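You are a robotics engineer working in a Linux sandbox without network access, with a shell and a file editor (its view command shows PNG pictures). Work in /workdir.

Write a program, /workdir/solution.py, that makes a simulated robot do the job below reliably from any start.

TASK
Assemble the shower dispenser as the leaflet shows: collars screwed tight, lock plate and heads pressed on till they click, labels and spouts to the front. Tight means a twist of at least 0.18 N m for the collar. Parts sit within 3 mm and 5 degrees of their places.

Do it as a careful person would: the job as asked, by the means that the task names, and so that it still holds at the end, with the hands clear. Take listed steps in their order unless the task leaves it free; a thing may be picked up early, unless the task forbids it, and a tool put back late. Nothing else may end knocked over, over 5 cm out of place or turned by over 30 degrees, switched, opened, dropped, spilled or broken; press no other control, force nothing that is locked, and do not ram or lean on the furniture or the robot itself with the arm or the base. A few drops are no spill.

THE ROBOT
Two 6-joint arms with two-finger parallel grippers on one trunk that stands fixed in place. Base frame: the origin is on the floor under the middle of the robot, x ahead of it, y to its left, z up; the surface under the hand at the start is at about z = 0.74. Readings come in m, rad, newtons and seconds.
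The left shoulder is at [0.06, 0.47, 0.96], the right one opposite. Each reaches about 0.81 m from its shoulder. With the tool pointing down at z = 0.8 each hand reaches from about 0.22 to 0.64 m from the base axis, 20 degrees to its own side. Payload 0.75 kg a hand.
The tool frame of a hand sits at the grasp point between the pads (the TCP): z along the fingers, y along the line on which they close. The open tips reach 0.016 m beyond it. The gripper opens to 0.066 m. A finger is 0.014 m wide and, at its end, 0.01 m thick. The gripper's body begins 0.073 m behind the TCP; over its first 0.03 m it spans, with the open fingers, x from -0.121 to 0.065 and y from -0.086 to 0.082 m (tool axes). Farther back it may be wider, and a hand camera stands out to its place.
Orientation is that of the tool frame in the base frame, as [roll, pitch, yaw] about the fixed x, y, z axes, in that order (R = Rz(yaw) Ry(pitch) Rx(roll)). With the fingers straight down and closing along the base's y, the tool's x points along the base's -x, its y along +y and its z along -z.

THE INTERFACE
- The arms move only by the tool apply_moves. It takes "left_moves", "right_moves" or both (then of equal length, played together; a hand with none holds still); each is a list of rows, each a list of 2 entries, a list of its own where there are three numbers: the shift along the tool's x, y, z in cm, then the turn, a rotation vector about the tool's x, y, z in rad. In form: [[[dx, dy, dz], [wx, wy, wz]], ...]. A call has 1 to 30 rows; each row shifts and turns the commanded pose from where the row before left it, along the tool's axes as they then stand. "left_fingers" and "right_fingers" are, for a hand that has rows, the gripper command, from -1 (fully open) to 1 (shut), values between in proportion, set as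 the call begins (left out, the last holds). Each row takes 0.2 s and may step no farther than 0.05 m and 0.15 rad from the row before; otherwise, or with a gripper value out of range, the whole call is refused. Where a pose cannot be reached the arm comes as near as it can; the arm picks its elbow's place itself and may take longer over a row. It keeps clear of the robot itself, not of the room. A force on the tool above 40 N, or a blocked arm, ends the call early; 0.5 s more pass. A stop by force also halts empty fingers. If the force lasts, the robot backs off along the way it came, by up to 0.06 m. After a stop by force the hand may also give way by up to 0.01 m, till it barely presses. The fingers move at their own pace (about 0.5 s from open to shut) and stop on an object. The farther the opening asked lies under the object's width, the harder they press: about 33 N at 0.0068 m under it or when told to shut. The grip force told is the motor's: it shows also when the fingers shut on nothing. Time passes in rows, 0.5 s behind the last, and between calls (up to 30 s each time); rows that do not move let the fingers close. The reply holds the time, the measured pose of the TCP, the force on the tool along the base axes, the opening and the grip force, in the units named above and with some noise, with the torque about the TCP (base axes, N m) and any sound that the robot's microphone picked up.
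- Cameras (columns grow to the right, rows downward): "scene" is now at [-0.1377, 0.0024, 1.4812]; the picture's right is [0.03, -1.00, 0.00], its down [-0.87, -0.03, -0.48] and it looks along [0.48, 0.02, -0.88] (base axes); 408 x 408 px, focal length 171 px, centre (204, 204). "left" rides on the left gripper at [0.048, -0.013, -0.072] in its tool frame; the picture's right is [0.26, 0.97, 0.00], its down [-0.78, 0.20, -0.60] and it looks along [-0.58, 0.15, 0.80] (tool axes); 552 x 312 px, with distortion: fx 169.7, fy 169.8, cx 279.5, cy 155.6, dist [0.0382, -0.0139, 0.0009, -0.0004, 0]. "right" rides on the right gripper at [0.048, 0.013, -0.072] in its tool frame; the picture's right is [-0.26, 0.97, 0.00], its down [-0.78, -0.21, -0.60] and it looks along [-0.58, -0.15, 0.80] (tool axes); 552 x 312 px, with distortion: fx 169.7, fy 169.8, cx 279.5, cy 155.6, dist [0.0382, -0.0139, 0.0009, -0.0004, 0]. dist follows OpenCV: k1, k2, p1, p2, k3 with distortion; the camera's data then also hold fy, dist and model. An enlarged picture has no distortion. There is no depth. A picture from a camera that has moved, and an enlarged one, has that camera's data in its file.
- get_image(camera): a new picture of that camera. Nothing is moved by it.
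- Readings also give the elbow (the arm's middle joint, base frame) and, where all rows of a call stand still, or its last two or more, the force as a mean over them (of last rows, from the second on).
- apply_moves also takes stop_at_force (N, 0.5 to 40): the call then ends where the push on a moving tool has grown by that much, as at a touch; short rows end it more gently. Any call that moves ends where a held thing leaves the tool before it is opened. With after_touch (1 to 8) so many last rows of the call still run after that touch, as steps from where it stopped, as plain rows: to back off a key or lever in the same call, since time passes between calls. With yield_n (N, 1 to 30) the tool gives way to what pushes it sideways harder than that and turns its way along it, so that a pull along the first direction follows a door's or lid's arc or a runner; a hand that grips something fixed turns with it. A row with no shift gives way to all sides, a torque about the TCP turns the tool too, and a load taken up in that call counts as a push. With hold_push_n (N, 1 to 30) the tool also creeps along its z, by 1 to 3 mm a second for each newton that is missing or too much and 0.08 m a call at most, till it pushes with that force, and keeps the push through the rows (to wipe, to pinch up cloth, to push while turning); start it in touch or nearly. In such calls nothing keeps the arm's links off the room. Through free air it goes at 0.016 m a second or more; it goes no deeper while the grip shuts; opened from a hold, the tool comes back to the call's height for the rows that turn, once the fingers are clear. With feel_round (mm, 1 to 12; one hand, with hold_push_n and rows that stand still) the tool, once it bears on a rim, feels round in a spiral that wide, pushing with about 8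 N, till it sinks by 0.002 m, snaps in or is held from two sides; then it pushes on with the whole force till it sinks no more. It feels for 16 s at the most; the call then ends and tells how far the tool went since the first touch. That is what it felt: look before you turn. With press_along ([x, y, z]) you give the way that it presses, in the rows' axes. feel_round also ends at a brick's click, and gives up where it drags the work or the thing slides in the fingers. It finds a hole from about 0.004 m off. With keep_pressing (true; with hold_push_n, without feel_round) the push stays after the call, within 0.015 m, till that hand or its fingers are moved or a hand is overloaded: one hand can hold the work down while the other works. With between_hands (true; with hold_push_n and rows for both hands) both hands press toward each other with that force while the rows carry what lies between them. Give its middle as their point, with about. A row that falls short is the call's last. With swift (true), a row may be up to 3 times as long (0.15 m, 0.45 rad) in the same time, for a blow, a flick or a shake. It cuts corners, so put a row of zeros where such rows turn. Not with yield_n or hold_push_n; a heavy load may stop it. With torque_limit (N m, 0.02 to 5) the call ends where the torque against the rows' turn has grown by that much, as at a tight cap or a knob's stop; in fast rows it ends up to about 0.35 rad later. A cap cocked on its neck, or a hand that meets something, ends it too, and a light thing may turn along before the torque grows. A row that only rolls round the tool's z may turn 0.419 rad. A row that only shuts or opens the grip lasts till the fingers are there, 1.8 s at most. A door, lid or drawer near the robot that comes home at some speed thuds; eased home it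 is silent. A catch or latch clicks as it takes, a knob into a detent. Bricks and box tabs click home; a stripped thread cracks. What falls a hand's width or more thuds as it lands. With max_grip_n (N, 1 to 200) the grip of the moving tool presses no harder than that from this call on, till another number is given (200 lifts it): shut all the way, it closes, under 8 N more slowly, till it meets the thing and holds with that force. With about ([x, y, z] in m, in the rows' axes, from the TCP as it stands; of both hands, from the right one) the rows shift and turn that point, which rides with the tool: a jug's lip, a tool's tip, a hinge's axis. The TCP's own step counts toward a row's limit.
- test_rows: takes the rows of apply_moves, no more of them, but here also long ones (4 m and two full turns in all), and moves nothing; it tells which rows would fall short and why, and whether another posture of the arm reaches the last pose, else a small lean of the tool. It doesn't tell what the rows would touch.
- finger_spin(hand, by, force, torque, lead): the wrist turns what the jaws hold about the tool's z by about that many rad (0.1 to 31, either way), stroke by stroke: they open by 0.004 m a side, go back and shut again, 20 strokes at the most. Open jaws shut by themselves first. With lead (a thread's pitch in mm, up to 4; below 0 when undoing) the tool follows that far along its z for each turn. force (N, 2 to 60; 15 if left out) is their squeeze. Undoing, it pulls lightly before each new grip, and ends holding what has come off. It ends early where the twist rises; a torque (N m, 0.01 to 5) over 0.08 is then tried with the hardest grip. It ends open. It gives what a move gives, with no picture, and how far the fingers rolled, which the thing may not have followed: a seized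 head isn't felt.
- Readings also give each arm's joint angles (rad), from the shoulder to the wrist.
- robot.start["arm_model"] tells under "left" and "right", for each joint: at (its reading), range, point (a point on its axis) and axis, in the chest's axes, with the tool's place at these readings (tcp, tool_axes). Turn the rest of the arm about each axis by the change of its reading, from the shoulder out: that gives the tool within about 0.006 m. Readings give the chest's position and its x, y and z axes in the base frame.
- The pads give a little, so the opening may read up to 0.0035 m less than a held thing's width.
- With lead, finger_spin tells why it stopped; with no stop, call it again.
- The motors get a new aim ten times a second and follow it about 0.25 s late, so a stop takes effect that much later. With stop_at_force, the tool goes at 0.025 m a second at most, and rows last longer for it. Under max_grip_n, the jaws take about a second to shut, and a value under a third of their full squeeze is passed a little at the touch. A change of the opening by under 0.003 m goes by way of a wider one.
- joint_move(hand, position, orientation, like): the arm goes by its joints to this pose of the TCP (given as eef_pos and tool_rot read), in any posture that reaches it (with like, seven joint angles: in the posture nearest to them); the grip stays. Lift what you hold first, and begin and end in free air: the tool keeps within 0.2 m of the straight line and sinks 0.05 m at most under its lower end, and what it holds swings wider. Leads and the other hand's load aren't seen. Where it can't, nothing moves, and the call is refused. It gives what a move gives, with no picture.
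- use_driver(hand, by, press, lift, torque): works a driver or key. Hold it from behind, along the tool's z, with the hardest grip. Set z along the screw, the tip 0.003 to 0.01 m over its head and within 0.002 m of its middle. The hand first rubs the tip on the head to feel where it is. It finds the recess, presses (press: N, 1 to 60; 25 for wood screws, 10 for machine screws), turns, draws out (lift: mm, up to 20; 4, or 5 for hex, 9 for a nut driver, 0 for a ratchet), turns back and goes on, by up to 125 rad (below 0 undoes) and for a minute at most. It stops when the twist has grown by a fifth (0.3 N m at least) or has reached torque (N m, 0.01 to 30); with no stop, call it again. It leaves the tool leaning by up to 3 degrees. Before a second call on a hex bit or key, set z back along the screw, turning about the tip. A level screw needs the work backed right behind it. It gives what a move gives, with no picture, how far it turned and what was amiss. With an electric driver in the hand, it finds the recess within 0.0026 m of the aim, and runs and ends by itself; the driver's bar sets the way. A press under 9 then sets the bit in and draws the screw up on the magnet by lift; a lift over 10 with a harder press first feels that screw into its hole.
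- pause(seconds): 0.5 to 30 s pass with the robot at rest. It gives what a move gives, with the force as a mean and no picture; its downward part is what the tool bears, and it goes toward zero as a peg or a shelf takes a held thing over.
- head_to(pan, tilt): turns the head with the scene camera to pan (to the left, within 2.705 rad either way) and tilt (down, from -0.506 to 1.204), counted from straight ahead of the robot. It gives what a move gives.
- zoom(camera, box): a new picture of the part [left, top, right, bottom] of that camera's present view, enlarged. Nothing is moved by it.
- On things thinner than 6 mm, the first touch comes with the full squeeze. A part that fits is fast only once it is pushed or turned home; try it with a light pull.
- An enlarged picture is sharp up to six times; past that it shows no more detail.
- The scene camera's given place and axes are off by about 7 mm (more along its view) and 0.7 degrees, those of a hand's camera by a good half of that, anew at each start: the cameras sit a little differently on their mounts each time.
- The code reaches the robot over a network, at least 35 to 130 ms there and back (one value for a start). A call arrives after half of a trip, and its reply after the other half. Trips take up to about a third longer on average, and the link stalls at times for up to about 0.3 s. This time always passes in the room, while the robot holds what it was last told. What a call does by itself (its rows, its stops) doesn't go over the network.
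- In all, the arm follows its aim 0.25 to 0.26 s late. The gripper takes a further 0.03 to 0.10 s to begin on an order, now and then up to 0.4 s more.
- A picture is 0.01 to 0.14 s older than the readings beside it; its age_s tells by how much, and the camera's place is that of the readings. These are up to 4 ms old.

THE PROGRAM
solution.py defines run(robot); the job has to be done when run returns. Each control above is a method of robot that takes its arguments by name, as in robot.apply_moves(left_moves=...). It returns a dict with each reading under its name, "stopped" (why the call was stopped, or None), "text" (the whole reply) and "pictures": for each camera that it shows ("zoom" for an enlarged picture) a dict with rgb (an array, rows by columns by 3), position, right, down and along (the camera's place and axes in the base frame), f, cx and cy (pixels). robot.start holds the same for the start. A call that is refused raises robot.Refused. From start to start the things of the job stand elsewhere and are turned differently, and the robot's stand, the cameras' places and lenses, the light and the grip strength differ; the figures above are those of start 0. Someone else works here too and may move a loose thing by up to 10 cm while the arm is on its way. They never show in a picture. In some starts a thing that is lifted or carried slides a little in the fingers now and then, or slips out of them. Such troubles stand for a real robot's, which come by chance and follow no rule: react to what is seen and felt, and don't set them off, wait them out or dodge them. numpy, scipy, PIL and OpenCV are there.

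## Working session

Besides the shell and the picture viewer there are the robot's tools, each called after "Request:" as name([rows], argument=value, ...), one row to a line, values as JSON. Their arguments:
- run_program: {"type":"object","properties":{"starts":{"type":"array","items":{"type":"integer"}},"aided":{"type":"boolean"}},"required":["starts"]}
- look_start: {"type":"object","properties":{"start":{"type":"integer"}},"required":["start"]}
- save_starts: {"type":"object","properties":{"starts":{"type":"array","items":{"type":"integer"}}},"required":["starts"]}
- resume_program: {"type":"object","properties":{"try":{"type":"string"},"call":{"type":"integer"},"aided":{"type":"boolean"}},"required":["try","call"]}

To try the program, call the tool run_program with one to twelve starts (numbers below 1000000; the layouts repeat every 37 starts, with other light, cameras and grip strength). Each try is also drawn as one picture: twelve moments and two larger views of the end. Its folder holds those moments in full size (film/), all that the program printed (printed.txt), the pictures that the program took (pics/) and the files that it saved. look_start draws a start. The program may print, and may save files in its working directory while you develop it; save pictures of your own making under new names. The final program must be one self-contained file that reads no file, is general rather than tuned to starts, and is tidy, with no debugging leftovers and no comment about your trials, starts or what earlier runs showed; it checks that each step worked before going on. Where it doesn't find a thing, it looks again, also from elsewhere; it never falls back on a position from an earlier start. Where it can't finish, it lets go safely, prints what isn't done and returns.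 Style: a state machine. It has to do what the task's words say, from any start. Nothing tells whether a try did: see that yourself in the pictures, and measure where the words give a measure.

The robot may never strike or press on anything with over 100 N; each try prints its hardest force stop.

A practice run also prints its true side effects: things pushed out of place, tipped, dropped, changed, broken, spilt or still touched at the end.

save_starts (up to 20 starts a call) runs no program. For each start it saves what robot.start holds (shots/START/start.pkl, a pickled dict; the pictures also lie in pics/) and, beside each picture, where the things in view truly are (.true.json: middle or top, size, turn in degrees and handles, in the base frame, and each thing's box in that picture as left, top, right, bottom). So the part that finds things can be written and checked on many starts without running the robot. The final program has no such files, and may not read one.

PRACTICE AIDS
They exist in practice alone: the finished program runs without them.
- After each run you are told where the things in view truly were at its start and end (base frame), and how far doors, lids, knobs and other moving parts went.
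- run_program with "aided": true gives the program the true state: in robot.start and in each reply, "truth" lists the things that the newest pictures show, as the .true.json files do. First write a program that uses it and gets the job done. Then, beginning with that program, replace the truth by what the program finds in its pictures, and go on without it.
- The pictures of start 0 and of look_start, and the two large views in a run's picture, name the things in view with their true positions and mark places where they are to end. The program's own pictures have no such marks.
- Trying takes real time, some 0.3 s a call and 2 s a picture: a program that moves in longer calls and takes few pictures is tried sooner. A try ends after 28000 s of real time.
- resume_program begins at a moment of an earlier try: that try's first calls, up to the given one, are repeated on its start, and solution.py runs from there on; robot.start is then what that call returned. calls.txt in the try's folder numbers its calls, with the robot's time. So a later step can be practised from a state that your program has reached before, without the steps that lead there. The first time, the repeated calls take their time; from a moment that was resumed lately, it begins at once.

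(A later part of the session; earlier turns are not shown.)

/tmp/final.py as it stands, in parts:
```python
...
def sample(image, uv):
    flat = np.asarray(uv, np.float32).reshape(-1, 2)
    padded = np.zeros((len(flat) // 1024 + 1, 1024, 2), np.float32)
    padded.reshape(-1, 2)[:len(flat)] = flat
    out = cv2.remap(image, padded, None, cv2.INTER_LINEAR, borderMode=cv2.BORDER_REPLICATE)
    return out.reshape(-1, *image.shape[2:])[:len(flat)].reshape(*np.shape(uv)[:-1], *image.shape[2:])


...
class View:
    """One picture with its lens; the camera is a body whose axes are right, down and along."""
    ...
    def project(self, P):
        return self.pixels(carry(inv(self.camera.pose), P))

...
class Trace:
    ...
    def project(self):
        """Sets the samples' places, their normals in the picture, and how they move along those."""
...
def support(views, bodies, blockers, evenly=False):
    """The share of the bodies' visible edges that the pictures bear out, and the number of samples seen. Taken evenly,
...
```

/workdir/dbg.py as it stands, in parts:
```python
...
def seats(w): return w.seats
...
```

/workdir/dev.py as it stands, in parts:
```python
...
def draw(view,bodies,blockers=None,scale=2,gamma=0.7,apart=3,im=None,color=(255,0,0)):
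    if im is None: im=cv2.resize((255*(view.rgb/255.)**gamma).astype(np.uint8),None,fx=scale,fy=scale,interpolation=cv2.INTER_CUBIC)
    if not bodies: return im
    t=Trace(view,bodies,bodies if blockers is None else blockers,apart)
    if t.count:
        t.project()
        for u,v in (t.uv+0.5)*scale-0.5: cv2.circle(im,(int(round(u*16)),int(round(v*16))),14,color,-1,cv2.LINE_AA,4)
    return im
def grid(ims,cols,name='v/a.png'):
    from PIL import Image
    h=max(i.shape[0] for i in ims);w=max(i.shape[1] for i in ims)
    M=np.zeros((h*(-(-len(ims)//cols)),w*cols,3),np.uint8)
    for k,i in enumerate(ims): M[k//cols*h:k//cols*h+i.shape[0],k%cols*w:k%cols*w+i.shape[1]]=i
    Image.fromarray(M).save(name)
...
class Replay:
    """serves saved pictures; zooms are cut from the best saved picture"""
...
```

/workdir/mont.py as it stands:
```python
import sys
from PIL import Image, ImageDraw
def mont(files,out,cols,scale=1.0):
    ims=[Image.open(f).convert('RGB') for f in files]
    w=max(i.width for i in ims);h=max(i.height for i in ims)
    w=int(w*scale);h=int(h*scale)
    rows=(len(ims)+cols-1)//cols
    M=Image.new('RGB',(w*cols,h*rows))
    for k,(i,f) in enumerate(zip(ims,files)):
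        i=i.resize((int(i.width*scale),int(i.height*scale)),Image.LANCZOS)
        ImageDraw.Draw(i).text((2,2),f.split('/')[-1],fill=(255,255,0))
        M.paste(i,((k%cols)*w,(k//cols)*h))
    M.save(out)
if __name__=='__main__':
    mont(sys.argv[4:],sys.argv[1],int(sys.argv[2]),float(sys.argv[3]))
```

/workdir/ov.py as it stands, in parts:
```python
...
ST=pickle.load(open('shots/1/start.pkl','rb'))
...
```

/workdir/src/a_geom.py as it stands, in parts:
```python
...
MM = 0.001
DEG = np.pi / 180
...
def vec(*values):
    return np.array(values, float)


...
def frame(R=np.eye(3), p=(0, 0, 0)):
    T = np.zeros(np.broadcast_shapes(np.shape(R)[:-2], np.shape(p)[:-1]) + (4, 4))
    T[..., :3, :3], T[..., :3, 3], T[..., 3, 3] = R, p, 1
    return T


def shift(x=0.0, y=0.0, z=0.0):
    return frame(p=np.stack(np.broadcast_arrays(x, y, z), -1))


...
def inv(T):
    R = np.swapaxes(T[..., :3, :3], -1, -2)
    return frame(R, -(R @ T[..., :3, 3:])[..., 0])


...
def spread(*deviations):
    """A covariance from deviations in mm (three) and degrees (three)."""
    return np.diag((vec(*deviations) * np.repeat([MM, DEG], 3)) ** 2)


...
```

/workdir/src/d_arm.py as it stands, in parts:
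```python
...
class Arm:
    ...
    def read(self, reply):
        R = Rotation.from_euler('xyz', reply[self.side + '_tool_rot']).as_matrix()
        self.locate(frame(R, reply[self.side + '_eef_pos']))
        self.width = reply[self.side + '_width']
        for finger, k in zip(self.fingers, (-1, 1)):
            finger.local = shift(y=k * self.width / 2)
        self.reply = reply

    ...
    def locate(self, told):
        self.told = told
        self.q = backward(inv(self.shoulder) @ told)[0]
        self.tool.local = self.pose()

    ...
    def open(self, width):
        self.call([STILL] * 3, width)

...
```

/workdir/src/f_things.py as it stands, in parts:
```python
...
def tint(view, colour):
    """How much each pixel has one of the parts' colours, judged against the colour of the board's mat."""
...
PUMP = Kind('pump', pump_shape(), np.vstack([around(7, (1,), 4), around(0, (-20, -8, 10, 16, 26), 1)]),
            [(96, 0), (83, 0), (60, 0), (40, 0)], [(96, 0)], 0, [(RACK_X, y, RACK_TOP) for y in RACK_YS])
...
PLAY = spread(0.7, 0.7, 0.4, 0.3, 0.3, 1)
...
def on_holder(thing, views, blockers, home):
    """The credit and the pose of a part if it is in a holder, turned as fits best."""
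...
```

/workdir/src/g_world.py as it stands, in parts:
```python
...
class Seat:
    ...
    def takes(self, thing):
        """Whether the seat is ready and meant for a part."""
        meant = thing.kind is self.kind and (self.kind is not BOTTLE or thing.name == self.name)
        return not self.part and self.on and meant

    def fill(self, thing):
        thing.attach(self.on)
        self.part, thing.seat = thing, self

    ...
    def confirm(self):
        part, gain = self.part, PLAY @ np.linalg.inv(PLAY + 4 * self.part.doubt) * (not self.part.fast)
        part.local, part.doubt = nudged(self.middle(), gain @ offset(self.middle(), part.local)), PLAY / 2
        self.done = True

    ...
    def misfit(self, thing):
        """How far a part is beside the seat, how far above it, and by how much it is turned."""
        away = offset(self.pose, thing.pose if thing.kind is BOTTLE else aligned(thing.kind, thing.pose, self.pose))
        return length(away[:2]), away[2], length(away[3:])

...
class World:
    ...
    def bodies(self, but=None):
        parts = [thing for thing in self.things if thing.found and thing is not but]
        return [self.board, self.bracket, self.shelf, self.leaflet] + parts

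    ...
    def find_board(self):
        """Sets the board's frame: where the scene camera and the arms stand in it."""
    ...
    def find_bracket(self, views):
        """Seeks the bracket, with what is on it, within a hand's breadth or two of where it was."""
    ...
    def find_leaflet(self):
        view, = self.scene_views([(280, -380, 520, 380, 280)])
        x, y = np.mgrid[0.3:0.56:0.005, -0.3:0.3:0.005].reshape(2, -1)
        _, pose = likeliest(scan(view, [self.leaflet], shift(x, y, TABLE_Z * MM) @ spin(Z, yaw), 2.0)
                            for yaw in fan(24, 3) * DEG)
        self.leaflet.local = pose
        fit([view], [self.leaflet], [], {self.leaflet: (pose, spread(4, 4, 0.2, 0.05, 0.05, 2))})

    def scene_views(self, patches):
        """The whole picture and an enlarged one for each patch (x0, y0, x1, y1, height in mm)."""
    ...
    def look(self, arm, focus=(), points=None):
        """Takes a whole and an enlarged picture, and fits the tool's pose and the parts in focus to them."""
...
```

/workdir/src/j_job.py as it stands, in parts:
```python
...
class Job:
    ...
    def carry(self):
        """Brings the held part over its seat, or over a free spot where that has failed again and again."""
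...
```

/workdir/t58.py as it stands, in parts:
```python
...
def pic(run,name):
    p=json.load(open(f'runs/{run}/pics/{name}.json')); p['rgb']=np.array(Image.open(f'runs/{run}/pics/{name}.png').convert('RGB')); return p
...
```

```bash
cd /workdir; cat src/h_plan.py
```

```text
# ---------------------------------------------------------------- where there is room for a hand, and ways to get there


def hand_points():
    """Points on the gripper's skin (mm), each with the way it moves as the fingers open."""
    rows = []
    for z, side in product((16, 9, 1, -9, -21, -34, -53, -73), (-1, 1)):
        half, thick = (np.interp(z, (-75, -34, 16), sizes) for sizes in ((30, 16.7, 6.5), (50, 25, 8.5)))
        rows += [(x, side * y, z, side) for x, y in ((-half, 1), (half, 1), (-half, thick), (0, thick), (half, thick))]
    bulk = [*product((-38, -13, 13, 38), np.linspace(-86, 86, 9), (-73,)),
            *product((-38, 38), np.linspace(-86, 86, 5), (-100, -125)), *product((0,), (-86, 86), (-100, -125)),
            *product((45, 65), (-30, 0, 30), (-65, -90)), *product((-62, -83, -104, -125), (-22, 22), (-92,)),
            *product((-125,), (-22, 0, 22), range(-106, -177, -14)), *(around(45, (-150, -185, -220, -245), 8) / MM)]
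    table = np.array(rows + [(*point, 0) for point in bulk])
    return table[:, :3] * MM, table[:, 3]


HAND_POINTS, HAND_SIDES = hand_points()
HAND_BLOCKS = np.array([((-38, -86, -125), (38, 86, -73)), ((-125, -22, -176), (-38, 22, -92)),
                        ((38, -30, -90), (65, 30, -65)), ((-36, -36, -245), (36, 36, -125))], np.float32) * MM
NEVER = 1e3


def tightness(gaps, least, ample):
    """Nothing where the smallest gap is ample (mm), 1 where it is the least allowed, and beyond that NEVER."""
    lack = (ample - gaps.min(-1) / MM) / (ample - least)
    return np.where(lack > 1, NEVER, np.maximum(lack, 0) ** 2)


class Room:
    """The solids that stand in the way, and their peaks: the outer corners that stand well off the ground."""

    def __init__(self, bodies):
        peaks = np.vstack([np.zeros(3)] + [carry(body.pose, body.shape.hull) for body in bodies])
        self.solids, self.peaks = [], peaks[peaks[:, 2] > 20 * MM].T.astype(np.float32)
        for body in bodies:
            pose, pad = body.pose, 0 if getattr(body, 'sure', True) else 5 * MM
            for solid in body.shape.solids:
                corners, normals = carry(pose, solid.corners), solid.planes[:, :3] @ pose[:3, :3].T
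                if corners[:, 2].max() > 1 * MM:
                    planes = np.c_[normals, solid.planes[:, 3] - normals @ pose[:3, 3] - pad].astype(np.float32)
                    self.solids.append((corners.min(0), corners.max(0), planes))

    def gaps(self, P, most=35 * MM, lenience=1):
        """How far each point is from the solids and from the ground, where the gap counts so many times."""
        flat = np.ascontiguousarray(P.reshape(-1, 3).T, np.float32)
        gaps = np.minimum((flat[2] - ground(flat.T)) * lenience, most)
        for low, high, planes in self.solids:
            near = np.flatnonzero((flat[1] > low[1] - most) & (flat[1] < high[1] + most) & (flat[2] < high[2] + most))
            near = near[np.abs(flat[0, near] - (low[0] + high[0]) / 2) < (high[0] - low[0]) / 2 + most]
            gaps[near] = np.minimum(gaps[near], (planes[:, :3] @ flat[:, near] + planes[:, 3:]).max(0))
        return gaps.reshape(P.shape[:-1])

    def peak_gaps(self, tools):
        """How close a peak comes to the blocks of the hand, as it may reach in between the points on their skin."""
        back = inv(tools).astype(np.float32)
        P = back[:, :3, :3] @ self.peaks + back[:, :3, 3:]
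        gaps = [np.maximum(low - P, P - high).max(1).min(1, initial=1) for low, high in HAND_BLOCKS[..., None]]
        return np.min(gaps, 0)

    def hand_gaps(self, arm, tools, q, widths, lenience=1):
        """The gaps at the fingers, and at the rest of the hand and the forearm."""
        finger = HAND_SIDES != 0
        local = HAND_POINTS[finger] + np.multiply.outer(np.multiply.outer(widths, HAND_SIDES[finger] / 2), Y)
        elbow, wrist = np.moveaxis(carry(arm.mount, forward(q)[1][:, 2:4]), 1, 0)
        forearm = elbow[:, None] + np.linspace(0, 1, 7)[:, None] * (wrist - elbow)[:, None]
        bulk = self.gaps(carry(tools, HAND_POINTS[~finger]))
        return (self.gaps(carry(tools, local), lenience=lenience),
                np.c_[bulk, self.peak_gaps(tools), self.gaps(forearm, 80 * MM) - 45 * MM])

    def strain(self, arm, tools, widths):
        """What speaks against each of many poses of the tool: its reach, its tilt and how close things are."""
        shape, tools = tools.shape[:-2], tools.reshape(-1, 4, 4)
        widths = np.broadcast_to(widths, shape).ravel()
        costs, tilt = np.full(len(tools), NEVER), np.pi - lean(tools)
        hopeful = np.flatnonzero((tilt < 100 * DEG) & (backward(inv(arm.mount) @ tools)[1] > -0.2))
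        for chunk in np.array_split(hopeful, len(hopeful) // 3000 + 1):
            q, play = arm.posture(tools[chunk], 1)
            chunk, q, play = chunk[play > 0.1], q[play > 0.1], play[play > 0.1]
            fingers, bulk = self.hand_gaps(arm, tools[chunk], q, widths[chunk], 3)
            costs[chunk] = (np.maximum((0.5 - play) / 0.35, 0) ** 2 + (tilt[chunk] / (55 * DEG)) ** 2
                            + 1.5 * tightness(fingers, 1.5, 9) + 1.5 * tightness(bulk, 6, 28))
        return costs.reshape(shape)

    def admits(self, arm, tool, width):
        """Whether the arm can have its tool at a pose at all."""
        q, play = arm.posture(tool[None])
        return play[0] > 0 and min(gaps.min() for gaps in self.hand_gaps(arm, tool[None], q, vec(width))) > -1.5 * MM

    def route(self, arm, goal, load=None):
        """Postures that lead to a goal posture over all that is in the way, or None. The tool rises at one end and
        sinks at the other; where that leaves little room, it does so aslant."""
        def raised(q, height, pull, aslant):
            pose = arm.pose(q)
            inward = unit((arm.mount[:3, 3] - pose[:3, 3]) * (1, 1, 0))
            q, play = arm.posture(frame(p=max(height - pose[2, 3], 0) * Z + pull * inward + aslant) @ pose, 1)
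            return q if play > 0.02 else None

        def gaps_along(path):
            tools = arm.pose(path)
            parts = list(self.hand_gaps(arm, tools, path, np.full(len(path), arm.width)))
            if load is not None:
                parts.append(self.gaps(carry(tools @ load.local, load.kind.skin)))
            return np.min([part.min(1) for part in parts], 0)

        best, least = None, NEVER
        ends = gaps_along(np.array([arm.q, goal]))
        heights = (0, 0.12, 0.16, 0.2, 0.24, 0.29, 0.35, 0.42)
        for slant, height, pull in product([0] + [0.05] * 10, heights, (0, 0.04, 0.1)):
            if slant and least < 6:
                break
            vias = [raised(q, height, pull, RANDOM.normal(0, slant, 3) * RANDOM.choice((0.1, 1, 1)))
                    for q in (arm.q, goal)]
            if any(via is None for via in vias):
                continue
            knots, path = [arm.q, *vias, goal], []
            for a, b in zip(knots, knots[1:]):
                n = int(np.abs(b - a) @ vec(0.6, 0.6, 0.45, 0.2, 0.25, 0.12) / 0.015) + 1
                path.append(a + (b - a) * np.arange(1, n + 1)[:, None] / n)
            path = np.vstack(path)
            gaps, place = gaps_along(path), arm.pose(path)[:, :3, 3]
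            aside = [length(place[:, :2] - place[k, :2]) + 0.1 * np.abs(place[:, 2] - place[k, 2]) for k in (0, -1)]
            aside[0] += 0.1 * np.abs(path - arm.q)[:, 3:].max(1)
            aside[1] += 0.1 * np.abs(path - goal)[:, 3:].max(1)
            wanted = np.minimum(np.minimum(ends[0] + 0.5 * aside[0], ends[1] + 0.5 * aside[1]), 30 * MM)
            cost = 0.02 * len(path) + 2 * pull + 400 * max(0, (wanted - gaps).max())
            if gaps.min() > min(*ends, 8 * MM) - 2 * MM and cost < least:
                best, least = path, cost
        return best


# ---------------------------------------------------------------- grasps, and moves from grasp to release


class Grasps:
    """The ways to hold a kind of part, and how far behind them the hand starts (mm). A part that looks the same
    after a turn has twins of each."""

    def __init__(self, twins, back):
        self.twins, self.back = spin(Z, np.arange(twins) * 2 * np.pi / twins), back * MM
        self.taken, self.held = np.zeros((2, 0, 4, 4))
        self.widths, self.openings, self.costs, self.risks, self.usual = np.zeros((5, 0))

    def add(self, width, yaws, point, tilts, depth, cost, skews=((0, 0),), rights=False, risk=0, roll=0):
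        """Pinches of a width (mm) for each turn about the part's z, at a point in the turned axes, rolled about x
        there, for each tilt about the closing line; the point lies at a depth beyond the TCP. A skew turns the closing
        line about x and z, and the part either stays so or rights itself between the pads. The risk counts where it is
        put in its seat so."""
        for yaw, tilt, (about_x, about_z) in product(yaws, tilts, skews):
            pinch = spin(Z, yaw * DEG) @ shift(*vec(*point) * MM) @ spin(X, roll * DEG)
            tool, skew = frame(DOWN) @ spin(Y, tilt * DEG) @ shift(z=-depth * MM), vec(about_x, 0, about_z) * DEG
            taken = pinch @ frame(turn(skew)) @ tool
            self.taken = np.vstack([self.taken, [taken]])
            self.held = np.vstack([self.held, [pinch @ tool if rights else taken]])
            self.widths, self.costs = np.r_[self.widths, width * MM], np.r_[self.costs, cost + 5 * length(skew)]
            self.risks, self.usual = np.r_[self.risks, risk], np.r_[self.usual, cost < 1.45]
        self.openings = np.minimum(self.widths + 17 * MM, OPEN)


def list_grasps():
    quarters = (0, 90, 180, 270)
    grasps = BOTTLE.grasps = Grasps(1, 60)
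    grasps.add(50, quarters, (0, 0, 70), fan(90, 10), 0, 0)
    grasps.add(50, quarters, (0, 0, 48), fan(110, 10), 3, 0.5)
    grasps.add(23.8, range(0, 360, 45), (0, 0, 102), fan(60, 20), 7, 1.4)
    for side, level in product((-1, 1), (16, 36, 58, 78)):
        grasps.add(50, quarters, (14 * side, 0, level), side * np.arange(84, 133, 6), 8, 1.5,
                   skews=product(fan(12, 12), repeat=2), rights=True)
    grasps = PUMP.grasps = Grasps(24, 45)
    grasps.add(12, (0,), (0, 0, 13), fan(90, 10), 8, 0)
    grasps = COLLAR.grasps = Grasps(24, 45)
    grasps.add(32, (0,), (0, 0, 11), (0,), 8, 0)
    grasps.add(32, (0,), (0, 0, 11), fan(90, 10), 8, 0.4)
    grasps = PLATE.grasps = Grasps(2, 45)
    for place in (-108, -96, -64, -32, 0, 32, 64, 96, 108):
        cost = abs(place) / 80
        grasps.add(46, (90,), (place, 0, 2.5), fan(50, 10), 10, cost)
        grasps.add(46, (90,), (place, 0, 2.5), (0,), 14.4, cost + 1)
        grasps.add(46, (90,), (place, 0, 2.5), fan(45, 5), 9, cost + 1.5, product((-9, 9), (0,)))
    grasps = HEAD.grasps = Grasps(1, 45)
    for yaw, risk in ((180, 0), (0, 3)):
        grasps.add(24.5, (yaw,), (0, 0, 15), fan(70, 10), 7, 0, risk=risk)
        for aside in (14, 28):
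            grasps.add(24.5, (yaw - aside, yaw + aside), (0, 0, 15), fan(40, 10), 7, aside / 50, risk=risk)
    for side, depth in product((-1, 1), (9, 12)):
        grasps.add(52, (90 * side,), (0, 14 * side, 16), fan(110, 10), depth, depth / 9,
                   skews=product((0,), fan(11, 11)), risk=6)
    makeshift = dict(tilts=fan(60, 15), skews=list(product(fan(15, 15), (0,))), rights=True, risk=NEVER)
    for yaw, way in ((0, -1), (180, 1)):
        grasps.add(24.5, yaw + fan(38, 19), (0, 0, 15), depth=12, cost=1.7, **makeshift)
        for place, depth in product((22, 27, 32), (11, 14)):
            grasps.add(8.1, (yaw,), (way * place, 0, 16), depth=depth, cost=1.5 + place / 30, **makeshift)
        for roll in (-90, 90):
            grasps.add(21, (yaw,), (0, 0, 10.5), depth=11, cost=1.5, roll=roll, **makeshift)
            grasps.add(6.5, (yaw,), (way * 28, 0, 16.2), depth=13, cost=2.5, roll=roll, **makeshift)


list_grasps()


def ways_out(room, arm, tools, openings, back):
    """For poses of the tool, the best of three shifts that take the open fingers off a part, along the fingers or
    more upward, and its cost."""
    y, z = tools[:, :3, 1], tools[:, :3, 2]
    costs, shifts = np.full(len(tools), NEVER), -back * z
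    for share in (0, 0.5, 1):
        k = np.flatnonzero(costs > 3)
        way = back * unit(share * unit(Z - y[k] * y[k, 2:]) - (1 - share) * z[k])
        strains = [room.strain(arm, frame(p=part * way) @ tools[k], openings[k]) for part in (0.3, 0.6, 1)]
        cost = share + np.max(strains, 0)
        turned = backward(inv(arm.mount) @ frame(p=way) @ tools[k])[0] - backward(inv(arm.mount) @ tools[k])[0]
        better = (cost < costs[k]) & (np.abs(turned).max(-1, initial=0) < 1.0)
        costs[k[better]], shifts[k[better]] = cost[better], way[better]
    return costs, shifts


def holding(room, arm, kind, poses, rises, ways):
    """For each pose of a part and each of some ways (grasp, width, opening) to hold it: the cost of coming to it or
    leaving it, open-handed and, laden, through some heights above it; and the twin that makes it least."""
    tools = poses[:, None, None] @ kind.grasps.twins[:, None] @ ways[0]
    widths, openings = (np.broadcast_to(way, tools.shape[:-2]) for way in ways[1:])
    costs = room.strain(arm, tools, openings)
    for rise in rises:
        live = costs < NEVER
        costs[live] = np.maximum(costs[live], room.strain(arm, shift(z=rise) @ tools[live], widths[live]))
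    live = costs < NEVER
    costs[live] = np.maximum(costs[live], ways_out(room, arm, tools[live], openings[live], kind.grasps.back)[0])
    return costs.min(1), costs.argmin(1)


class Spot:
    """A place to set a part down on the way."""

    on, rest = None, 3 * MM

    def __init__(self, pose, rise=25 * MM):
        self.pose, self.stations = pose, np.array([(rise, 0)])


class Move:
    """One part taken by one arm with one grasp to its seat, or to a spot where it is taken afresh."""

    def __init__(self, cost, arm, thing, seat, grasp, taken, placed):
        grasps = thing.kind.grasps
        self.cost, self.arm, self.thing, self.seat = cost, arm, thing, seat
        self.grasp = grasps.twins[taken] @ grasps.taken[grasp]
        self.turn = grasps.twins[placed] @ inv(grasps.twins[taken])
        self.righting = inv(grasps.held[grasp]) @ grasps.taken[grasp]
        self.width, self.opening = grasps.widths[grasp], grasps.openings[grasp]
        self.alike = length(offset(grasps.taken, grasps.taken[grasp]) * vec(20, 20, 20, 1, 1, 1)) < 0.4
        self.failures, self.outward, self.origin = 0, Z, None

    def blame(self):
        """Makes this arm, and grasps like this one, less likely to be chosen for the part again."""
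        self.failures += 1
        self.thing.mishaps[self.arm] = self.thing.mishaps.get(self.arm, 0) + 0.3 + 0.7 * self.alike

    def taking(self, short=0.0):
        """The tool's pose at the grip, or short of it by so much."""
        return frame(p=short * self.outward) @ self.thing.pose @ self.grasp

    def has_room(self, world):
        return Room(world.bodies(but=self.thing)).strain(self.arm, self.taking(), self.opening) < NEVER

    def can_land(self, world):
        """Whether the part, as it now lies in the fingers, can be put in its place."""
        room, heights = Room(world.bodies(but=self.thing)), (self.seat.rest, self.seat.stations[0, 0])
        return all(room.admits(self.arm, self.placing(height), self.width) for height in heights)

    def find_way_out(self, world, tool):
        room, back = Room(world.bodies(but=self.thing)), self.thing.kind.grasps.back
        self.outward = ways_out(room, self.arm, tool[None], vec(self.opening), back)[1][0] / back

    def placing(self, height):
        return shift(z=height) @ self.seat.pose @ self.turn @ inv(self.thing.local)

    def height(self):
        return self.thing.pose[2, 3] - self.seat.pose[2, 3]


def rise_from(room, thing):
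    """How far a part has to be lifted straight up to come free."""
    rises = np.arange(20, 111, 10) * MM
    free = room.gaps(carry(shift(z=rises) @ thing.pose, thing.kind.skin)).min(1) > 2 * MM
    return rises[free.argmax()] + 10 * MM


def resting_places(world, room, kind, stands, count):
    """Poses of a part on some of its stands, at roomy spots of the board: by turns near to both arms and to one."""
    spots = np.array([(x, y, 0) for x in range(-60, 171, 10) for y in range(-340, 341, 10)]) * MM
    space = room.gaps(spots[:, None] + np.outer((5, 30, 60, 90), Z) * MM, 60 * MM + kind.radius / 2, 100).min(1)
    reaches = np.sort([length((spots - arm.mount[:3, 3])[:, :2]) for arm in world.arms], 0)
    space[(space < 30 * MM) | (spots[:, 0] < BOARD[0] * MM + min(kind.radius, 50 * MM) - 5 * MM)] = -1
    chosen = []
    for k in range(count):
        chosen.append(spots[(space - 0.4 * np.maximum(reaches[k % 2] - 0.48, 0)).argmax()])
        space[length(spots - chosen[-1]) < 50 * MM] = -1
    poses = frame(p=np.array(chosen))[:, None, None] @ spin(Z, np.arange(0, 360, 20) * DEG)[:, None] @ stands
    poses = kind.grounded((poses @ shift(*-kind.middle)).reshape(-1, 4, 4))
    return poses[room.gaps(carry(poses, kind.skin) + 2 * MM * Z, lenience=100).min(1) > 12 * MM]


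def spot_for(world, move):
    """The handiest spot for a part as it is held: where it stands firm, else where it came from, else anyhow, and as
    low as the fingers let it come."""
    room, kind, held = Room(world.bodies(but=move.thing)), move.thing.kind, move.thing.local
    anyhow = frame(DOWN) @ spin(Y, fan(40, 20) * DEG) @ frame(held[:3, :3])
    firm, loose = (resting_places(world, room, kind, stands, 12) for stands in (kind.stands, anyhow))
    makeshifts = [[Spot(shift(z=lift * MM) @ pose) for pose in loose] for lift in (0, 6, 12, 24)]
    for spots in [[Spot(pose) for pose in firm], [move.origin]] + makeshifts:
        tools = np.reshape([spot.pose for spot in spots], (-1, 4, 4)) @ inv(held)
        costs = sum(room.strain(move.arm, shift(z=height) @ tools, move.opening)
                    for height in (Spot.rest, 25 * MM, 50 * MM))
        if costs.min(initial=NEVER) < NEVER:
            return spots[(costs + move.failures * RANDOM.random(len(costs))).argmin()]
    raise Trouble('there is no place to set the %s down' % move.thing.name)


class Options:
    """The moves that are open for one part: what it costs each arm to take it with each of the promising grasps."""

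    def __init__(self, world, thing):
        self.world, self.thing, self.kind, self.room = world, thing, thing.kind, Room(world.bodies(but=thing))
        grasps, rise = self.kind.grasps, rise_from(self.room, thing)
        taking, twins = self.costs(thing.pose[None], [rise], (grasps.taken, grasps.widths, grasps.openings))
        gripping = np.array([[grasps.costs + thing.mishaps.get(arm, 0)] for arm in world.arms])
        self.which = np.union1d(np.flatnonzero(grasps.usual), np.argsort((taking + gripping).min((0, 1)))[:40])
        self.twins, self.gripping = twins[..., self.which], gripping[..., self.which]
        self.taking = taking[..., self.which] + self.gripping
        self.ways = grasps.held[self.which], grasps.widths[self.which], grasps.openings[self.which]

    def costs(self, poses, rises, ways):
        """Costs and twins by arm, pose and grasp."""
        return map(np.array, zip(*[holding(self.room, arm, self.kind, poses, rises, ways) for arm in self.world.arms]))

    def landing(self, seat):
        rises = 3 * MM, seat.stations[0, 0] - seat.rest
        costs, turns = self.costs((shift(z=seat.rest) @ seat.pose)[None], rises, self.ways)
        loose = Room([t for t in self.world.things if t.found and t.parent is None and t is not self.thing])
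        blocked = loose.gaps(carry(shift(z=vec(5, 15, 25) * MM) @ seat.pose, self.kind.skin)).min() < -3 * MM
        return costs + self.kind.grasps.risks[self.which] + NEVER * blocked, turns

    def cheapest(self, costs, turns, seat_at):
        a, s, g = np.unravel_index(costs.argmin(), costs.shape)
        return Move(costs[a, s, g], self.world.arms[a], self.thing, seat_at(s),
                    self.which[g], self.twins[a, 0, g], turns[a, s, g])

    def direct(self, seat):
        placing, turns = self.landing(seat)
        return self.cheapest(self.taking + placing + NEVER * (not self.thing.labelled()), turns, lambda _: seat)

    def staged(self, seat):
        """The first of the cheapest two or three moves that take the part to a seat by way of free spots, rather
        ones where it has not been before."""
        stages = resting_places(self.world, self.room, self.kind, self.kind.stands, 6)
        if not len(stages) or self.taking.min() >= NEVER:
            return self.direct(seat)
        staying, turns = self.costs(shift(z=Spot.rest) @ stages, [30 * MM], self.ways)
        onward, stale = self.landing(seat)[0], 0
        for visit in self.thing.visits + [self.thing.pose]:
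            same = length(offset(stages, visit) * vec(25, 25, 25, 2, 2, 2)) < 1
            stale = stale + 2 * same[:, None] + 0.3 * bool(self.thing.visits)
        for _ in range(2):
            left = (staying + onward + self.gripping).min((0, 2))[:, None] + 2.5 + stale
            onward = np.minimum(onward, (staying + left).min(1, keepdims=True))
        return self.cheapest(self.taking + staying + left, turns, lambda s: Spot(stages[s]))


def best_move(world, things, seats):
    """Shares the parts out to the seats so that all the moves are easy, and gives the easiest of them, or None."""
    options = {thing: Options(world, thing) for thing in things}
    moves = {(thing, seat): options[thing].direct(seat) for thing in things for seat in seats if seat.takes(thing)}
    shares = [list(zip(things, order)) for order in permutations(seats, len(things))]
    share = min((share for share in shares if all(pair in moves for pair in share)),
                key=lambda share: sum(min(moves[pair].cost, 7) for pair in share))
    choices = [moves[pair] for pair in share]
    for thing, seat in share:
        if min(move.cost for move in choices) > 5.5:
            choices.append(options[thing].staged(seat))
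    move = min(choices, key=lambda move: move.cost)
    return move if move.cost < NEVER else None


def hidden(arm, tool, points, blockers=(), riders=()):
    """The share of some points that the camera would not see with the tool at a pose."""
    eye = (tool @ arm.camera.local)[:3, 3]
    near = [Body(body.shape, tool @ body.local, blur=4 * MM) for body in [*arm.fingers, *riders]]
    return np.mean(ranges([*blockers, *near], eye, unit(points - eye)) < length(points - eye))


def viewpoint(world, points, sides=(), cone=50 * DEG, shun=()):
    """An arm and a pose of its tool from which its camera sees the points well: if given, from within a cone round
    one of some sides, and not from near some places."""
    room, middle, options = Room(world.bodies()), points.mean(0), []
    blockers = [body for body in world.bodies() if body.shape.outside(carry(inv(body.pose), middle)) > 3 * MM]
    for arm in world.arms:
        n = 30000
        yaws, tilts = RANDOM.uniform(-np.pi, np.pi, n), RANDOM.normal(0, (0.15, 0.35, 0), (n, 3))
        turns = spin(Z, yaws) @ frame(turn(tilts) @ DOWN)
        tools = frame(p=middle) @ turns @ shift(RANDOM.uniform(0.02, 0.16, n), 0, -RANDOM.uniform(0.04, 0.22, n))
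        eyes = (tools @ arm.camera.local)[:, :3, 3]
        aslant = np.arccos((unit(eyes - middle) @ np.transpose(sides)).max(1)) if len(sides) else np.zeros(n)
        costs = 10 * np.maximum(aslant - cone, 0)
        some = np.argsort(costs, kind='stable')[:2500]
        tools, eyes, costs = tools[some], eyes[some], costs[some]
        costs += room.strain(arm, tools, OPEN) + 4 * length(eyes - middle)
        costs += 0.2 * np.abs(arm.posture(tools, 1)[0] - arm.q).sum(1)
        costs += 0.8 * any(not other.parked for other in world.arms if other is not arm)
        for eye in shun:
            costs += 3 * np.exp(-(length(eyes - eye) / 0.08) ** 2)
        for k in np.argsort(costs)[:40]:
            if costs[k] < NEVER:
                gaps = room.hand_gaps(arm, tools[k][None], arm.posture(tools[k][None])[0], vec(OPEN))[0]
                cost = costs[k] + 6 * hidden(arm, tools[k], points, blockers) + tightness(gaps[0], 12, 30)
                options.append((cost, arm, tools[k]))
    cost, arm, tool = min(options, key=lambda option: option[0], default=(NEVER, None, None))
    return (arm, tool) if cost < NEVER else (None, None)
```

```bash
cd /workdir; cat runs/043_start2066/printed.txt | head -40; ls runs/043_start2066/pics | sed -n '1,2000p' | grep png | awk -F_ '$1>=280 && $1<=360' | tr '\n' ' '; sed -n 295,340p runs/043_start2066/calls.txt | cut -c1-150; cat ov.py; cat zs.py
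```

```text
Trouble: something is in the way of the pump.
Trouble: something is in the way of the pump.
Trouble: something is in the way of the pump.
Trouble: something is in the way of the pump.
Trouble: something is in the way of the pump.
Trouble: the pump is not to be made out in the fingers.
Trouble: something is in the way of the pump.
Trouble: the pump is not to be made out in the fingers.
Trouble: the fingers have met something beside the head.
Trouble: the head has not stayed in its place.
Trouble: the head has not stayed in its place.
Not done: head on the pump in the green bottle.
285_left.png 286_zoom.png 292_left.png 293_zoom.png 295_left.png 296_zoom.png 305_left.png 306_zoom.png 314_left.png 315_zoom.png 318_left.png 319_zoom.png 320_left.png 321_zoom.png 325_left.png 326_zoom.png 328_left.png 329_zoom.png 337_left.png 338_zoom.png 351_scene.png 352_zoom.png 353_zoom.png 354_zoom.png 355_zoom.png 356_zoom.png 357_zoom.png 295 314.5 s zoom
296 315.7 s apply_moves
297 316.9 s apply_moves
298 318.5 s apply_moves
299 321.9 s apply_moves
300 324.7 s apply_moves
301 326.9 s apply_moves
302 327.0 s get_image
303 327.2 s zoom
304 328.5 s apply_moves
305 329.3 s apply_moves
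306 330.1 s apply_moves
307 330.9 s apply_moves
308 331.7 s apply_moves
309 332.5 s apply_moves
310 335.1 s apply_moves
311 336.7 s apply_moves
312 339.8 s apply_moves
313 342.4 s apply_moves
314 344.8 s apply_moves
315 344.9 s get_image
316 345.0 s zoom
317 345.1 s zoom
318 345.2 s zoom
319 345.3 s zoom
320 345.4 s zoom
321 345.5 s zoom
322 350.2 s apply_moves
323 352.8 s apply_moves
324 355.4 s apply_moves
325 355.5 s get_image
326 355.7 s zoom
327 357.1 s apply_moves
328 358.0 s apply_moves
329 358.1 s get_image
330 358.5 s zoom
331 361.3 s apply_moves
332 362.9 s apply_moves
333 366.0 s apply_moves
334 368.6 s apply_moves
335 371.1 s apply_moves
336 371.1 s get_image
337 371.2 s zoom
338 371.4 s zoom
339 371.5 s zoom
340 371.6 s zoom
# ov.py run:n:pic ... -> overlays with current models (refit)
exec(open('dev.py').read())
import re
src=open('dbg.py').read()
exec(src[src.index('def frames'):src.index('_view = View')])
ST=pickle.load(open('shots/1/start.pkl','rb'))
def scene(run,n):
    d=load(run,n); w=World(Replay(ST,d['pics'])); restore(w,d['after'],False)
    arm=w.arms[d['side']=='right']; views=[View(p,arm.camera) for p in d['pics']]
    return d,w,arm,views
if __name__=='__main__':
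    ims=[]
    for a in sys.argv[1:]:
        run,n,k=a.split(':'); d,w,arm,views=scene(run,int(n)); v=views[int(k)]
        bl=[b for b in w.bodies()+arm.fingers if b is not w.leaflet]
        ims+= [draw(v,[],scale=1.7),draw(v,bl,bl,scale=1.7,apart=5)]
    grid(ims,2)
# zs.py run from to [cols] [kind]: montage of the zoom pictures of a try
import sys,os,json
from PIL import Image, ImageDraw
run,a,b=sys.argv[1],int(sys.argv[2]),int(sys.argv[3]); step=int(sys.argv[4]) if len(sys.argv)>4 else 1
out=sys.argv[5] if len(sys.argv)>5 else 'v/a.png'
P=f'runs/{run}/pics/'
names=sorted((f for f in os.listdir(P) if f.endswith('.png')),key=lambda n:int(n.split('_')[0]))
sel=[];last=''
for n in names:
    k=int(n.split('_')[0])
    if 'zoom' not in n: last=n[-9:-4]
    if a<=k<=b and 'zoom' in n and last!='scene': sel.append((n,last[-1]))
sel=sel[::step]; W,H,C=276,156,5
M=Image.new('RGB',(W*C,H*(-(-len(sel)//C))))
for k,(n,s) in enumerate(sel):
    im=Image.open(P+n).convert('RGB').resize((W,H),Image.LANCZOS); ImageDraw.Draw(im).text((2,2),n[:-9]+(' R' if 'right' in ''.join(x for x in names if x.startswith('%03d_'%(int(n.split('_')[0])-1))) else ' L'),fill=(255,255,0)); M.paste(im,(k%C*W,k//C*H))
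M.save(out); print(len(sel),names[-1])
```

```bash
cd /workdir; python zs.py 043_start2066 240 420 1 v/a.png; python mont.py v/b.png 2 1.3 runs/043_start2066/pics/{318_left,319_zoom,320_left,321_zoom}.png; cat dev.py
```

```text
23 1849_zoom.png
import glob,pickle,time,sys,os
for f in sorted(glob.glob('/workdir/src/[a-y]_*.py')): exec(compile(open(f).read(),f,'exec'))
np.set_printoptions(precision=2,suppress=True,linewidth=180)
U=np.repeat([1e3,1/DEG],3)
def draw(view,bodies,blockers=None,scale=2,gamma=0.7,apart=3,im=None,color=(255,0,0)):
    if im is None: im=cv2.resize((255*(view.rgb/255.)**gamma).astype(np.uint8),None,fx=scale,fy=scale,interpolation=cv2.INTER_CUBIC)
    if not bodies: return im
    t=Trace(view,bodies,bodies if blockers is None else blockers,apart)
    if t.count:
        t.project()
        for u,v in (t.uv+0.5)*scale-0.5: cv2.circle(im,(int(round(u*16)),int(round(v*16))),14,color,-1,cv2.LINE_AA,4)
    return im
def grid(ims,cols,name='v/a.png'):
    from PIL import Image
    h=max(i.shape[0] for i in ims);w=max(i.shape[1] for i in ims)
    M=np.zeros((h*(-(-len(ims)//cols)),w*cols,3),np.uint8)
    for k,i in enumerate(ims): M[k//cols*h:k//cols*h+i.shape[0],k%cols*w:k%cols*w+i.shape[1]]=i
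    Image.fromarray(M).save(name)
SURVEY=[f'runs/012_start{s}' for s in(37,38,39,40)]+[f'runs/013_start{s}' for s in(43,45,46,48,52,54,55,58,61,64,65,70)]
def schur(views,bodies,blockers,priors,variants,reach=.4,scale_b=.15):
    """variants: list of dict old_shape->new_shape (1e-3 step). returns A,b on params"""
    n=6*len(priors); m=len(variants); A=np.zeros((n+m,n+m)); b=np.zeros(n+m)
    if n:
        A[:n,:n]=block_diag(*[np.linalg.inv(c) for _,c in priors.values()])
        b[:n]=A[:n,:n]@np.concatenate([offset(body.local,p) for body,(p,_) in priors.items()])
    for tr in trace_all(views,bodies,blockers):
        tr.project(); scale=length(tr.pull)*MM; window=np.clip(reach*(scale+1.5),1.3,9)
        off,clear=tr.view.find_edges(tr.uv,tr.normal,window); w=clear/(1+(2*off/window)**2)**2
        w/=.4**2+np.bincount(tr.edge,w)[tr.edge]*(.2**2+(scale_b*scale)**2)
        cols=[]
        for var in variants:
            old=[x.shape for x in bodies]
            if not any(s in var for s in old): cols.append(np.zeros(tr.count)); continue
            for x in bodies: x.shape=var.get(x.shape,x.shape)
            cols.append(np.sum((tr.points()[0]-tr.P)*tr.pull,1)/1e-2)
            for x,s in zip(bodies,old): x.shape=s
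        J=np.hstack([tr.jacobian(x) for x in priors]+[np.array(cols).T]); A+=J.T@(J*w[:,None]); b+=J.T@(w*off)
    if not n: return A,b
    K=np.linalg.solve(A[:n,:n],A[:n,n:]).T
    return A[n:,n:]-K@A[:n,n:],b[n:]-K@b[:n]
class Replay:
    """serves saved pictures; zooms are cut from the best saved picture"""
    def __init__(self,start,pics): self.start=start; self.pics=pics
    def get_image(self,camera): return {'pictures':{camera:self.pics[0]}}
    def zoom(self,camera,box):
        w=View(self.pics[0],Body()); W,H=w.size.astype(int); k=W/(box[2]-box[0])
        p=dict(self.pics[0]); p.pop('dist',None); p.pop('fy',None); p['f']=w.f[0]*k; p['cx']=(p['cx']-box[0])*k; p['cy']=(p['cy']-box[1])*k
        z=View(p,Body()); v,u=np.mgrid[:H,:W]; rays=z.rays(np.c_[u.ravel(),v.ravel()]); out=np.zeros((H*W,3),np.uint8)
        for q in sorted(self.pics,key=lambda q:q['f']):
            s=View(q,Body()); uv=s.pixels(rays); ok=s.holds(uv,0); out[ok]=sample(s.rgb,uv)[ok]
        p['rgb']=out.reshape(H,W,3); return {'pictures':{'zoom':p}}
NAME={'green':'shampoo bottle','blue':'conditioner bottle','orange':'body wash bottle'}
TRUE={'pump':'pump','collar':'collar','head':'pump head','plate':'lock plate','leaflet':'leaflet'}
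def against(th,truth,B):
    c=[t for t in truth if t['name']==(NAME[th.colour] if th.kind is BOTTLE else TRUE[th.kind.name])]
    if not c: return None
    tr=min(c,key=lambda t:length(th.centre+B-t['centre']))
    return (th.centre+B-tr['centre'])*1e3,round(lean(th.pose)/DEG),tr['tilt'],round(wrap(heading(th.pose)-(tr['yaw']+90)*DEG,th.kind.period or 1e-3)/DEG),tr
def load(run,n):
    d=pickle.load(open(sorted(glob.glob(f'/workdir/runs/{run}*'))[0]+f'/L{n:03d}.pkl','rb')); return d
```

View /workdir/v/a.png

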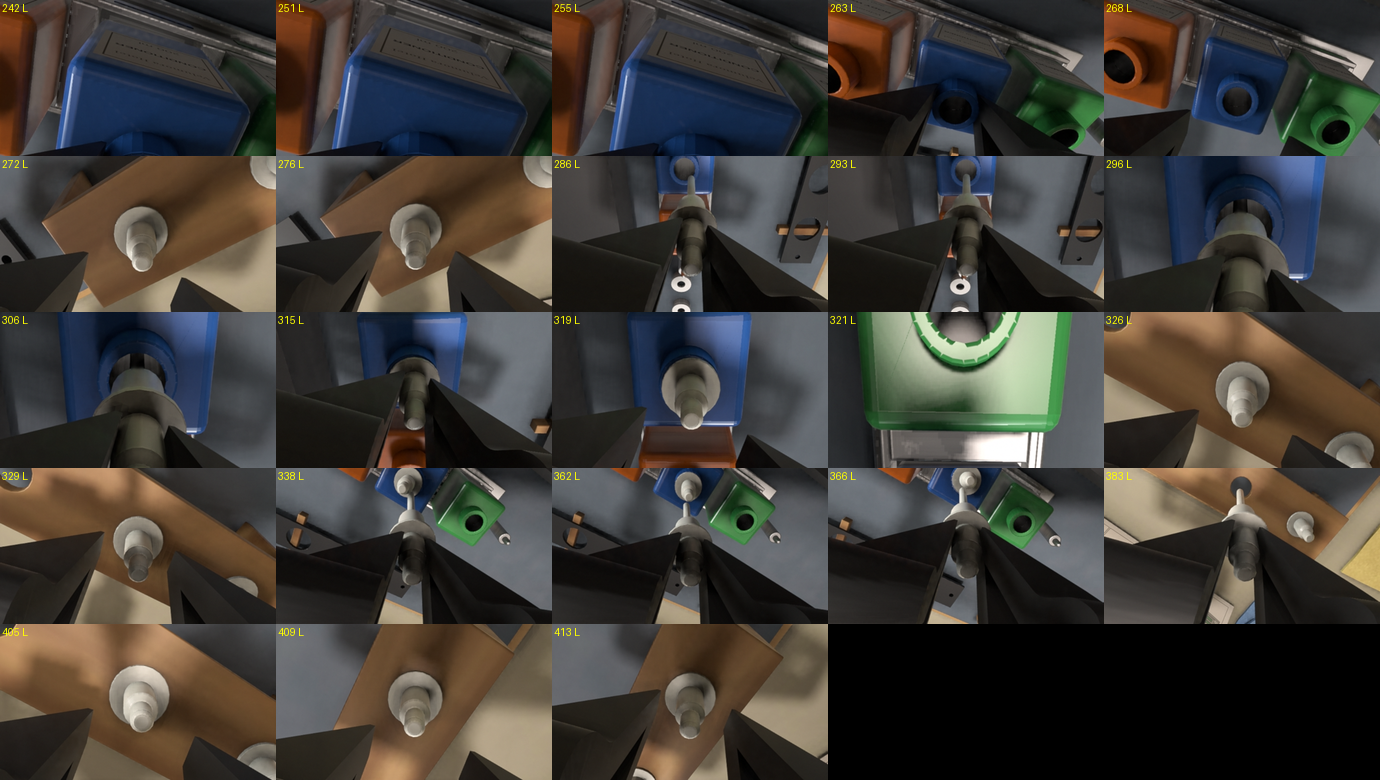

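View /workdir/v/b.png

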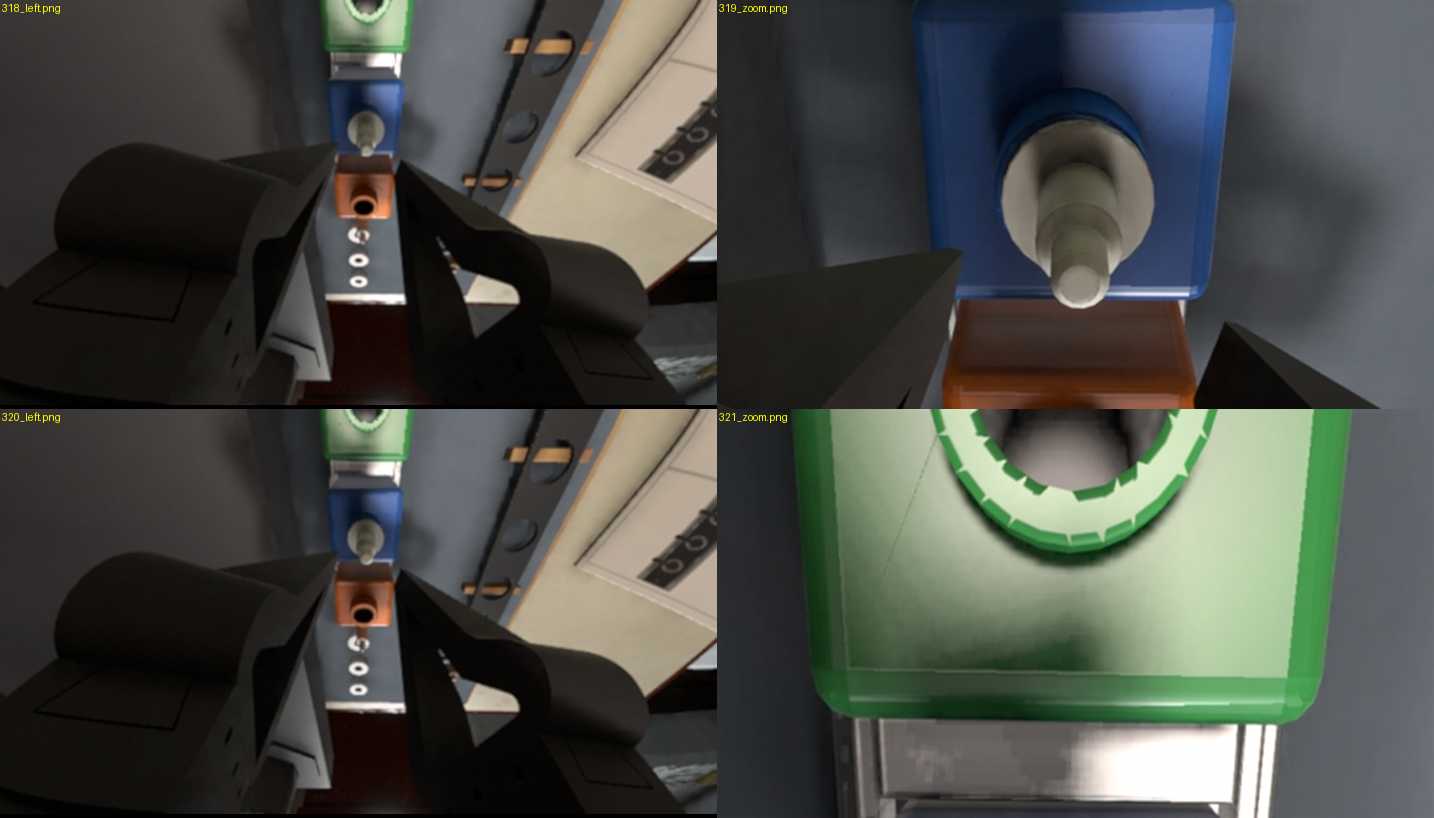

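```bash
cd /workdir; cat > t61.py <<'E'
exec(open("t58.py").read().split("\nif __name__")[0])
def world_at(run,first,filled):
    pics=[pic(run,'%03d_scene'%first)]+[pic(run,'%03d_zoom'%(first+k)) for k in range(1,7)]
    w=World(Replay(ST,pics)); assert w.find_board(); w.find_leaflet()
    for seat in w.seats[:filled]:
        t=next(t for t in w.things if not t.seat and seat.takes(t))
        t.local=seat.pose; t.found=t.sure=True; t.doubt=PLAY; seat.fill(t); seat.confirm()
    views=w.scene_views([(x0, y0, x0 + 240, y0 + 290, 70) for x0 in (-110, 120) for y0 in (-420, -140, 140)])
    w.find_bracket(views); return w,views
def hand(w,run,side,ns,width):
    arm=w.arms[side=='right']; R=Rotation.from_euler('xyz', ST[side+'_tool_rot']).as_matrix()
    nominal=inv(frame(R,ST[side+'_eef_pos']))@View(ST['pictures'][side],None).told
    pics=sum([[pic(run,'%03d_%s'%(n,side)),pic(run,'%03d_zoom'%(n+1))] for n in ns],[])
    arm.mountings=[]; arm.locate(View(pics[0],None).told@inv(nominal)); arm.width=width
    for f,k in zip(arm.fingers,(-1,1)): f.local=shift(y=k*width/2)
    w.robot=Replay(ST,pics); return arm
if __name__=='__main__':
    run='043_start2066'
    w,views=world_at(run,351,3)
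    t=next(t for t in w.things if t.kind is PUMP); seat=w.steps[1][1]
    arm=hand(w,run,'left',(318,320),29*MM)
    w.look(arm); w.look(arm,[seat.on]); 
    for k in range(3):
        t.local=seat.pose; t.found=t.sure=True; t.doubt=spread(1,1,1.5,1,1,1)
        hv=w.look(arm,[t]); print('credit %.2f'%t.credit, np.array(seat.misfit(t))*vec(1e3,1e3,1/DEG), support(hv[-1:],[t],w.bodies()+arm.fingers,evenly=True), sample(tint(hv[-1],'white'),hv[-1].project(carry(t.pose,PUMP.core))))
        bl=w.bodies(but=t)+arm.fingers
        print([round(on_holder(t,hv,bl,s.pose)[0],2) for s in w.steps[1]])
    grid([draw(v,[t,seat.on],w.bodies()+arm.fingers,scale=1.3) for v in hv],2)
E
python t61.py; cat runs/043_start2062/printed.txt | head -30; ls runs/043_start2062/pics | grep png | awk -F_ '$1>=470 && $1<=600' | sort -n| tr '\n' ' '; python zs.py 043_start2062 460 640 1 v/b.png
```

```text
credit 0.52 [0.74 0.73 0.16] (np.float64(0.734807897428556), 194) [0.21 0.   0.24 0.   0.   0.   0.   0.   0.37]
[np.float64(0.72), np.float64(0.51), np.float64(0.15)]
credit 0.52 [0.73 0.62 0.16] (np.float64(0.7352628364770499), 194) [0.21 0.   0.24 0.   0.   0.   0.   0.   0.37]
[np.float64(0.72), np.float64(0.51), np.float64(0.14)]
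credit 0.52 [0.73 0.65 0.16] (np.float64(0.7352203523958003), 194) [0.21 0.   0.24 0.   0.   0.   0.   0.   0.37]
[np.float64(0.72), np.float64(0.51), np.float64(0.15)]
Trouble: the collar has not stayed in its place.
Trouble: something is in the way of the collar.
Trouble: something is in the way of the collar.
Trouble: the left arm was stopped on its way.
Trouble: the left arm was stopped on its way.
Trouble: the left arm was stopped on its way.
Trouble: the left arm was stopped on its way.
Trouble: the left arm was stopped on its way.
Trouble: the left arm was stopped on its way.
Not done: collar on the green bottle, collar on the blue bottle, lock plate, head on the pump in the green bottle, head on the pump in the blue bottle, head on the pump in the orange bottle.
472_right.png 473_zoom.png 475_right.png 476_zoom.png 484_right.png 485_zoom.png 489_right.png 490_zoom.png 499_right.png 500_zoom.png 504_right.png 505_zoom.png 509_right.png 510_zoom.png 514_scene.png 515_zoom.png 516_zoom.png 517_zoom.png 518_zoom.png 519_zoom.png 520_zoom.png 524_left.png 525_zoom.png 528_left.png 529_zoom.png 538_left.png 539_zoom.png 550_scene.png 551_zoom.png 552_zoom.png 553_zoom.png 554_zoom.png 555_zoom.png 556_zoom.png 560_left.png 561_zoom.png 567_left.png 568_zoom.png 574_scene.png 575_zoom.png 576_zoom.png 577_zoom.png 578_zoom.png 579_zoom.png 580_zoom.png 586_scene.png 587_zoom.png 588_zoom.png 589_zoom.png 590_zoom.png 591_zoom.png 592_zoom.png 598_scene.png 599_zoom.png 600_zoom.png 13 640_zoom.png
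```

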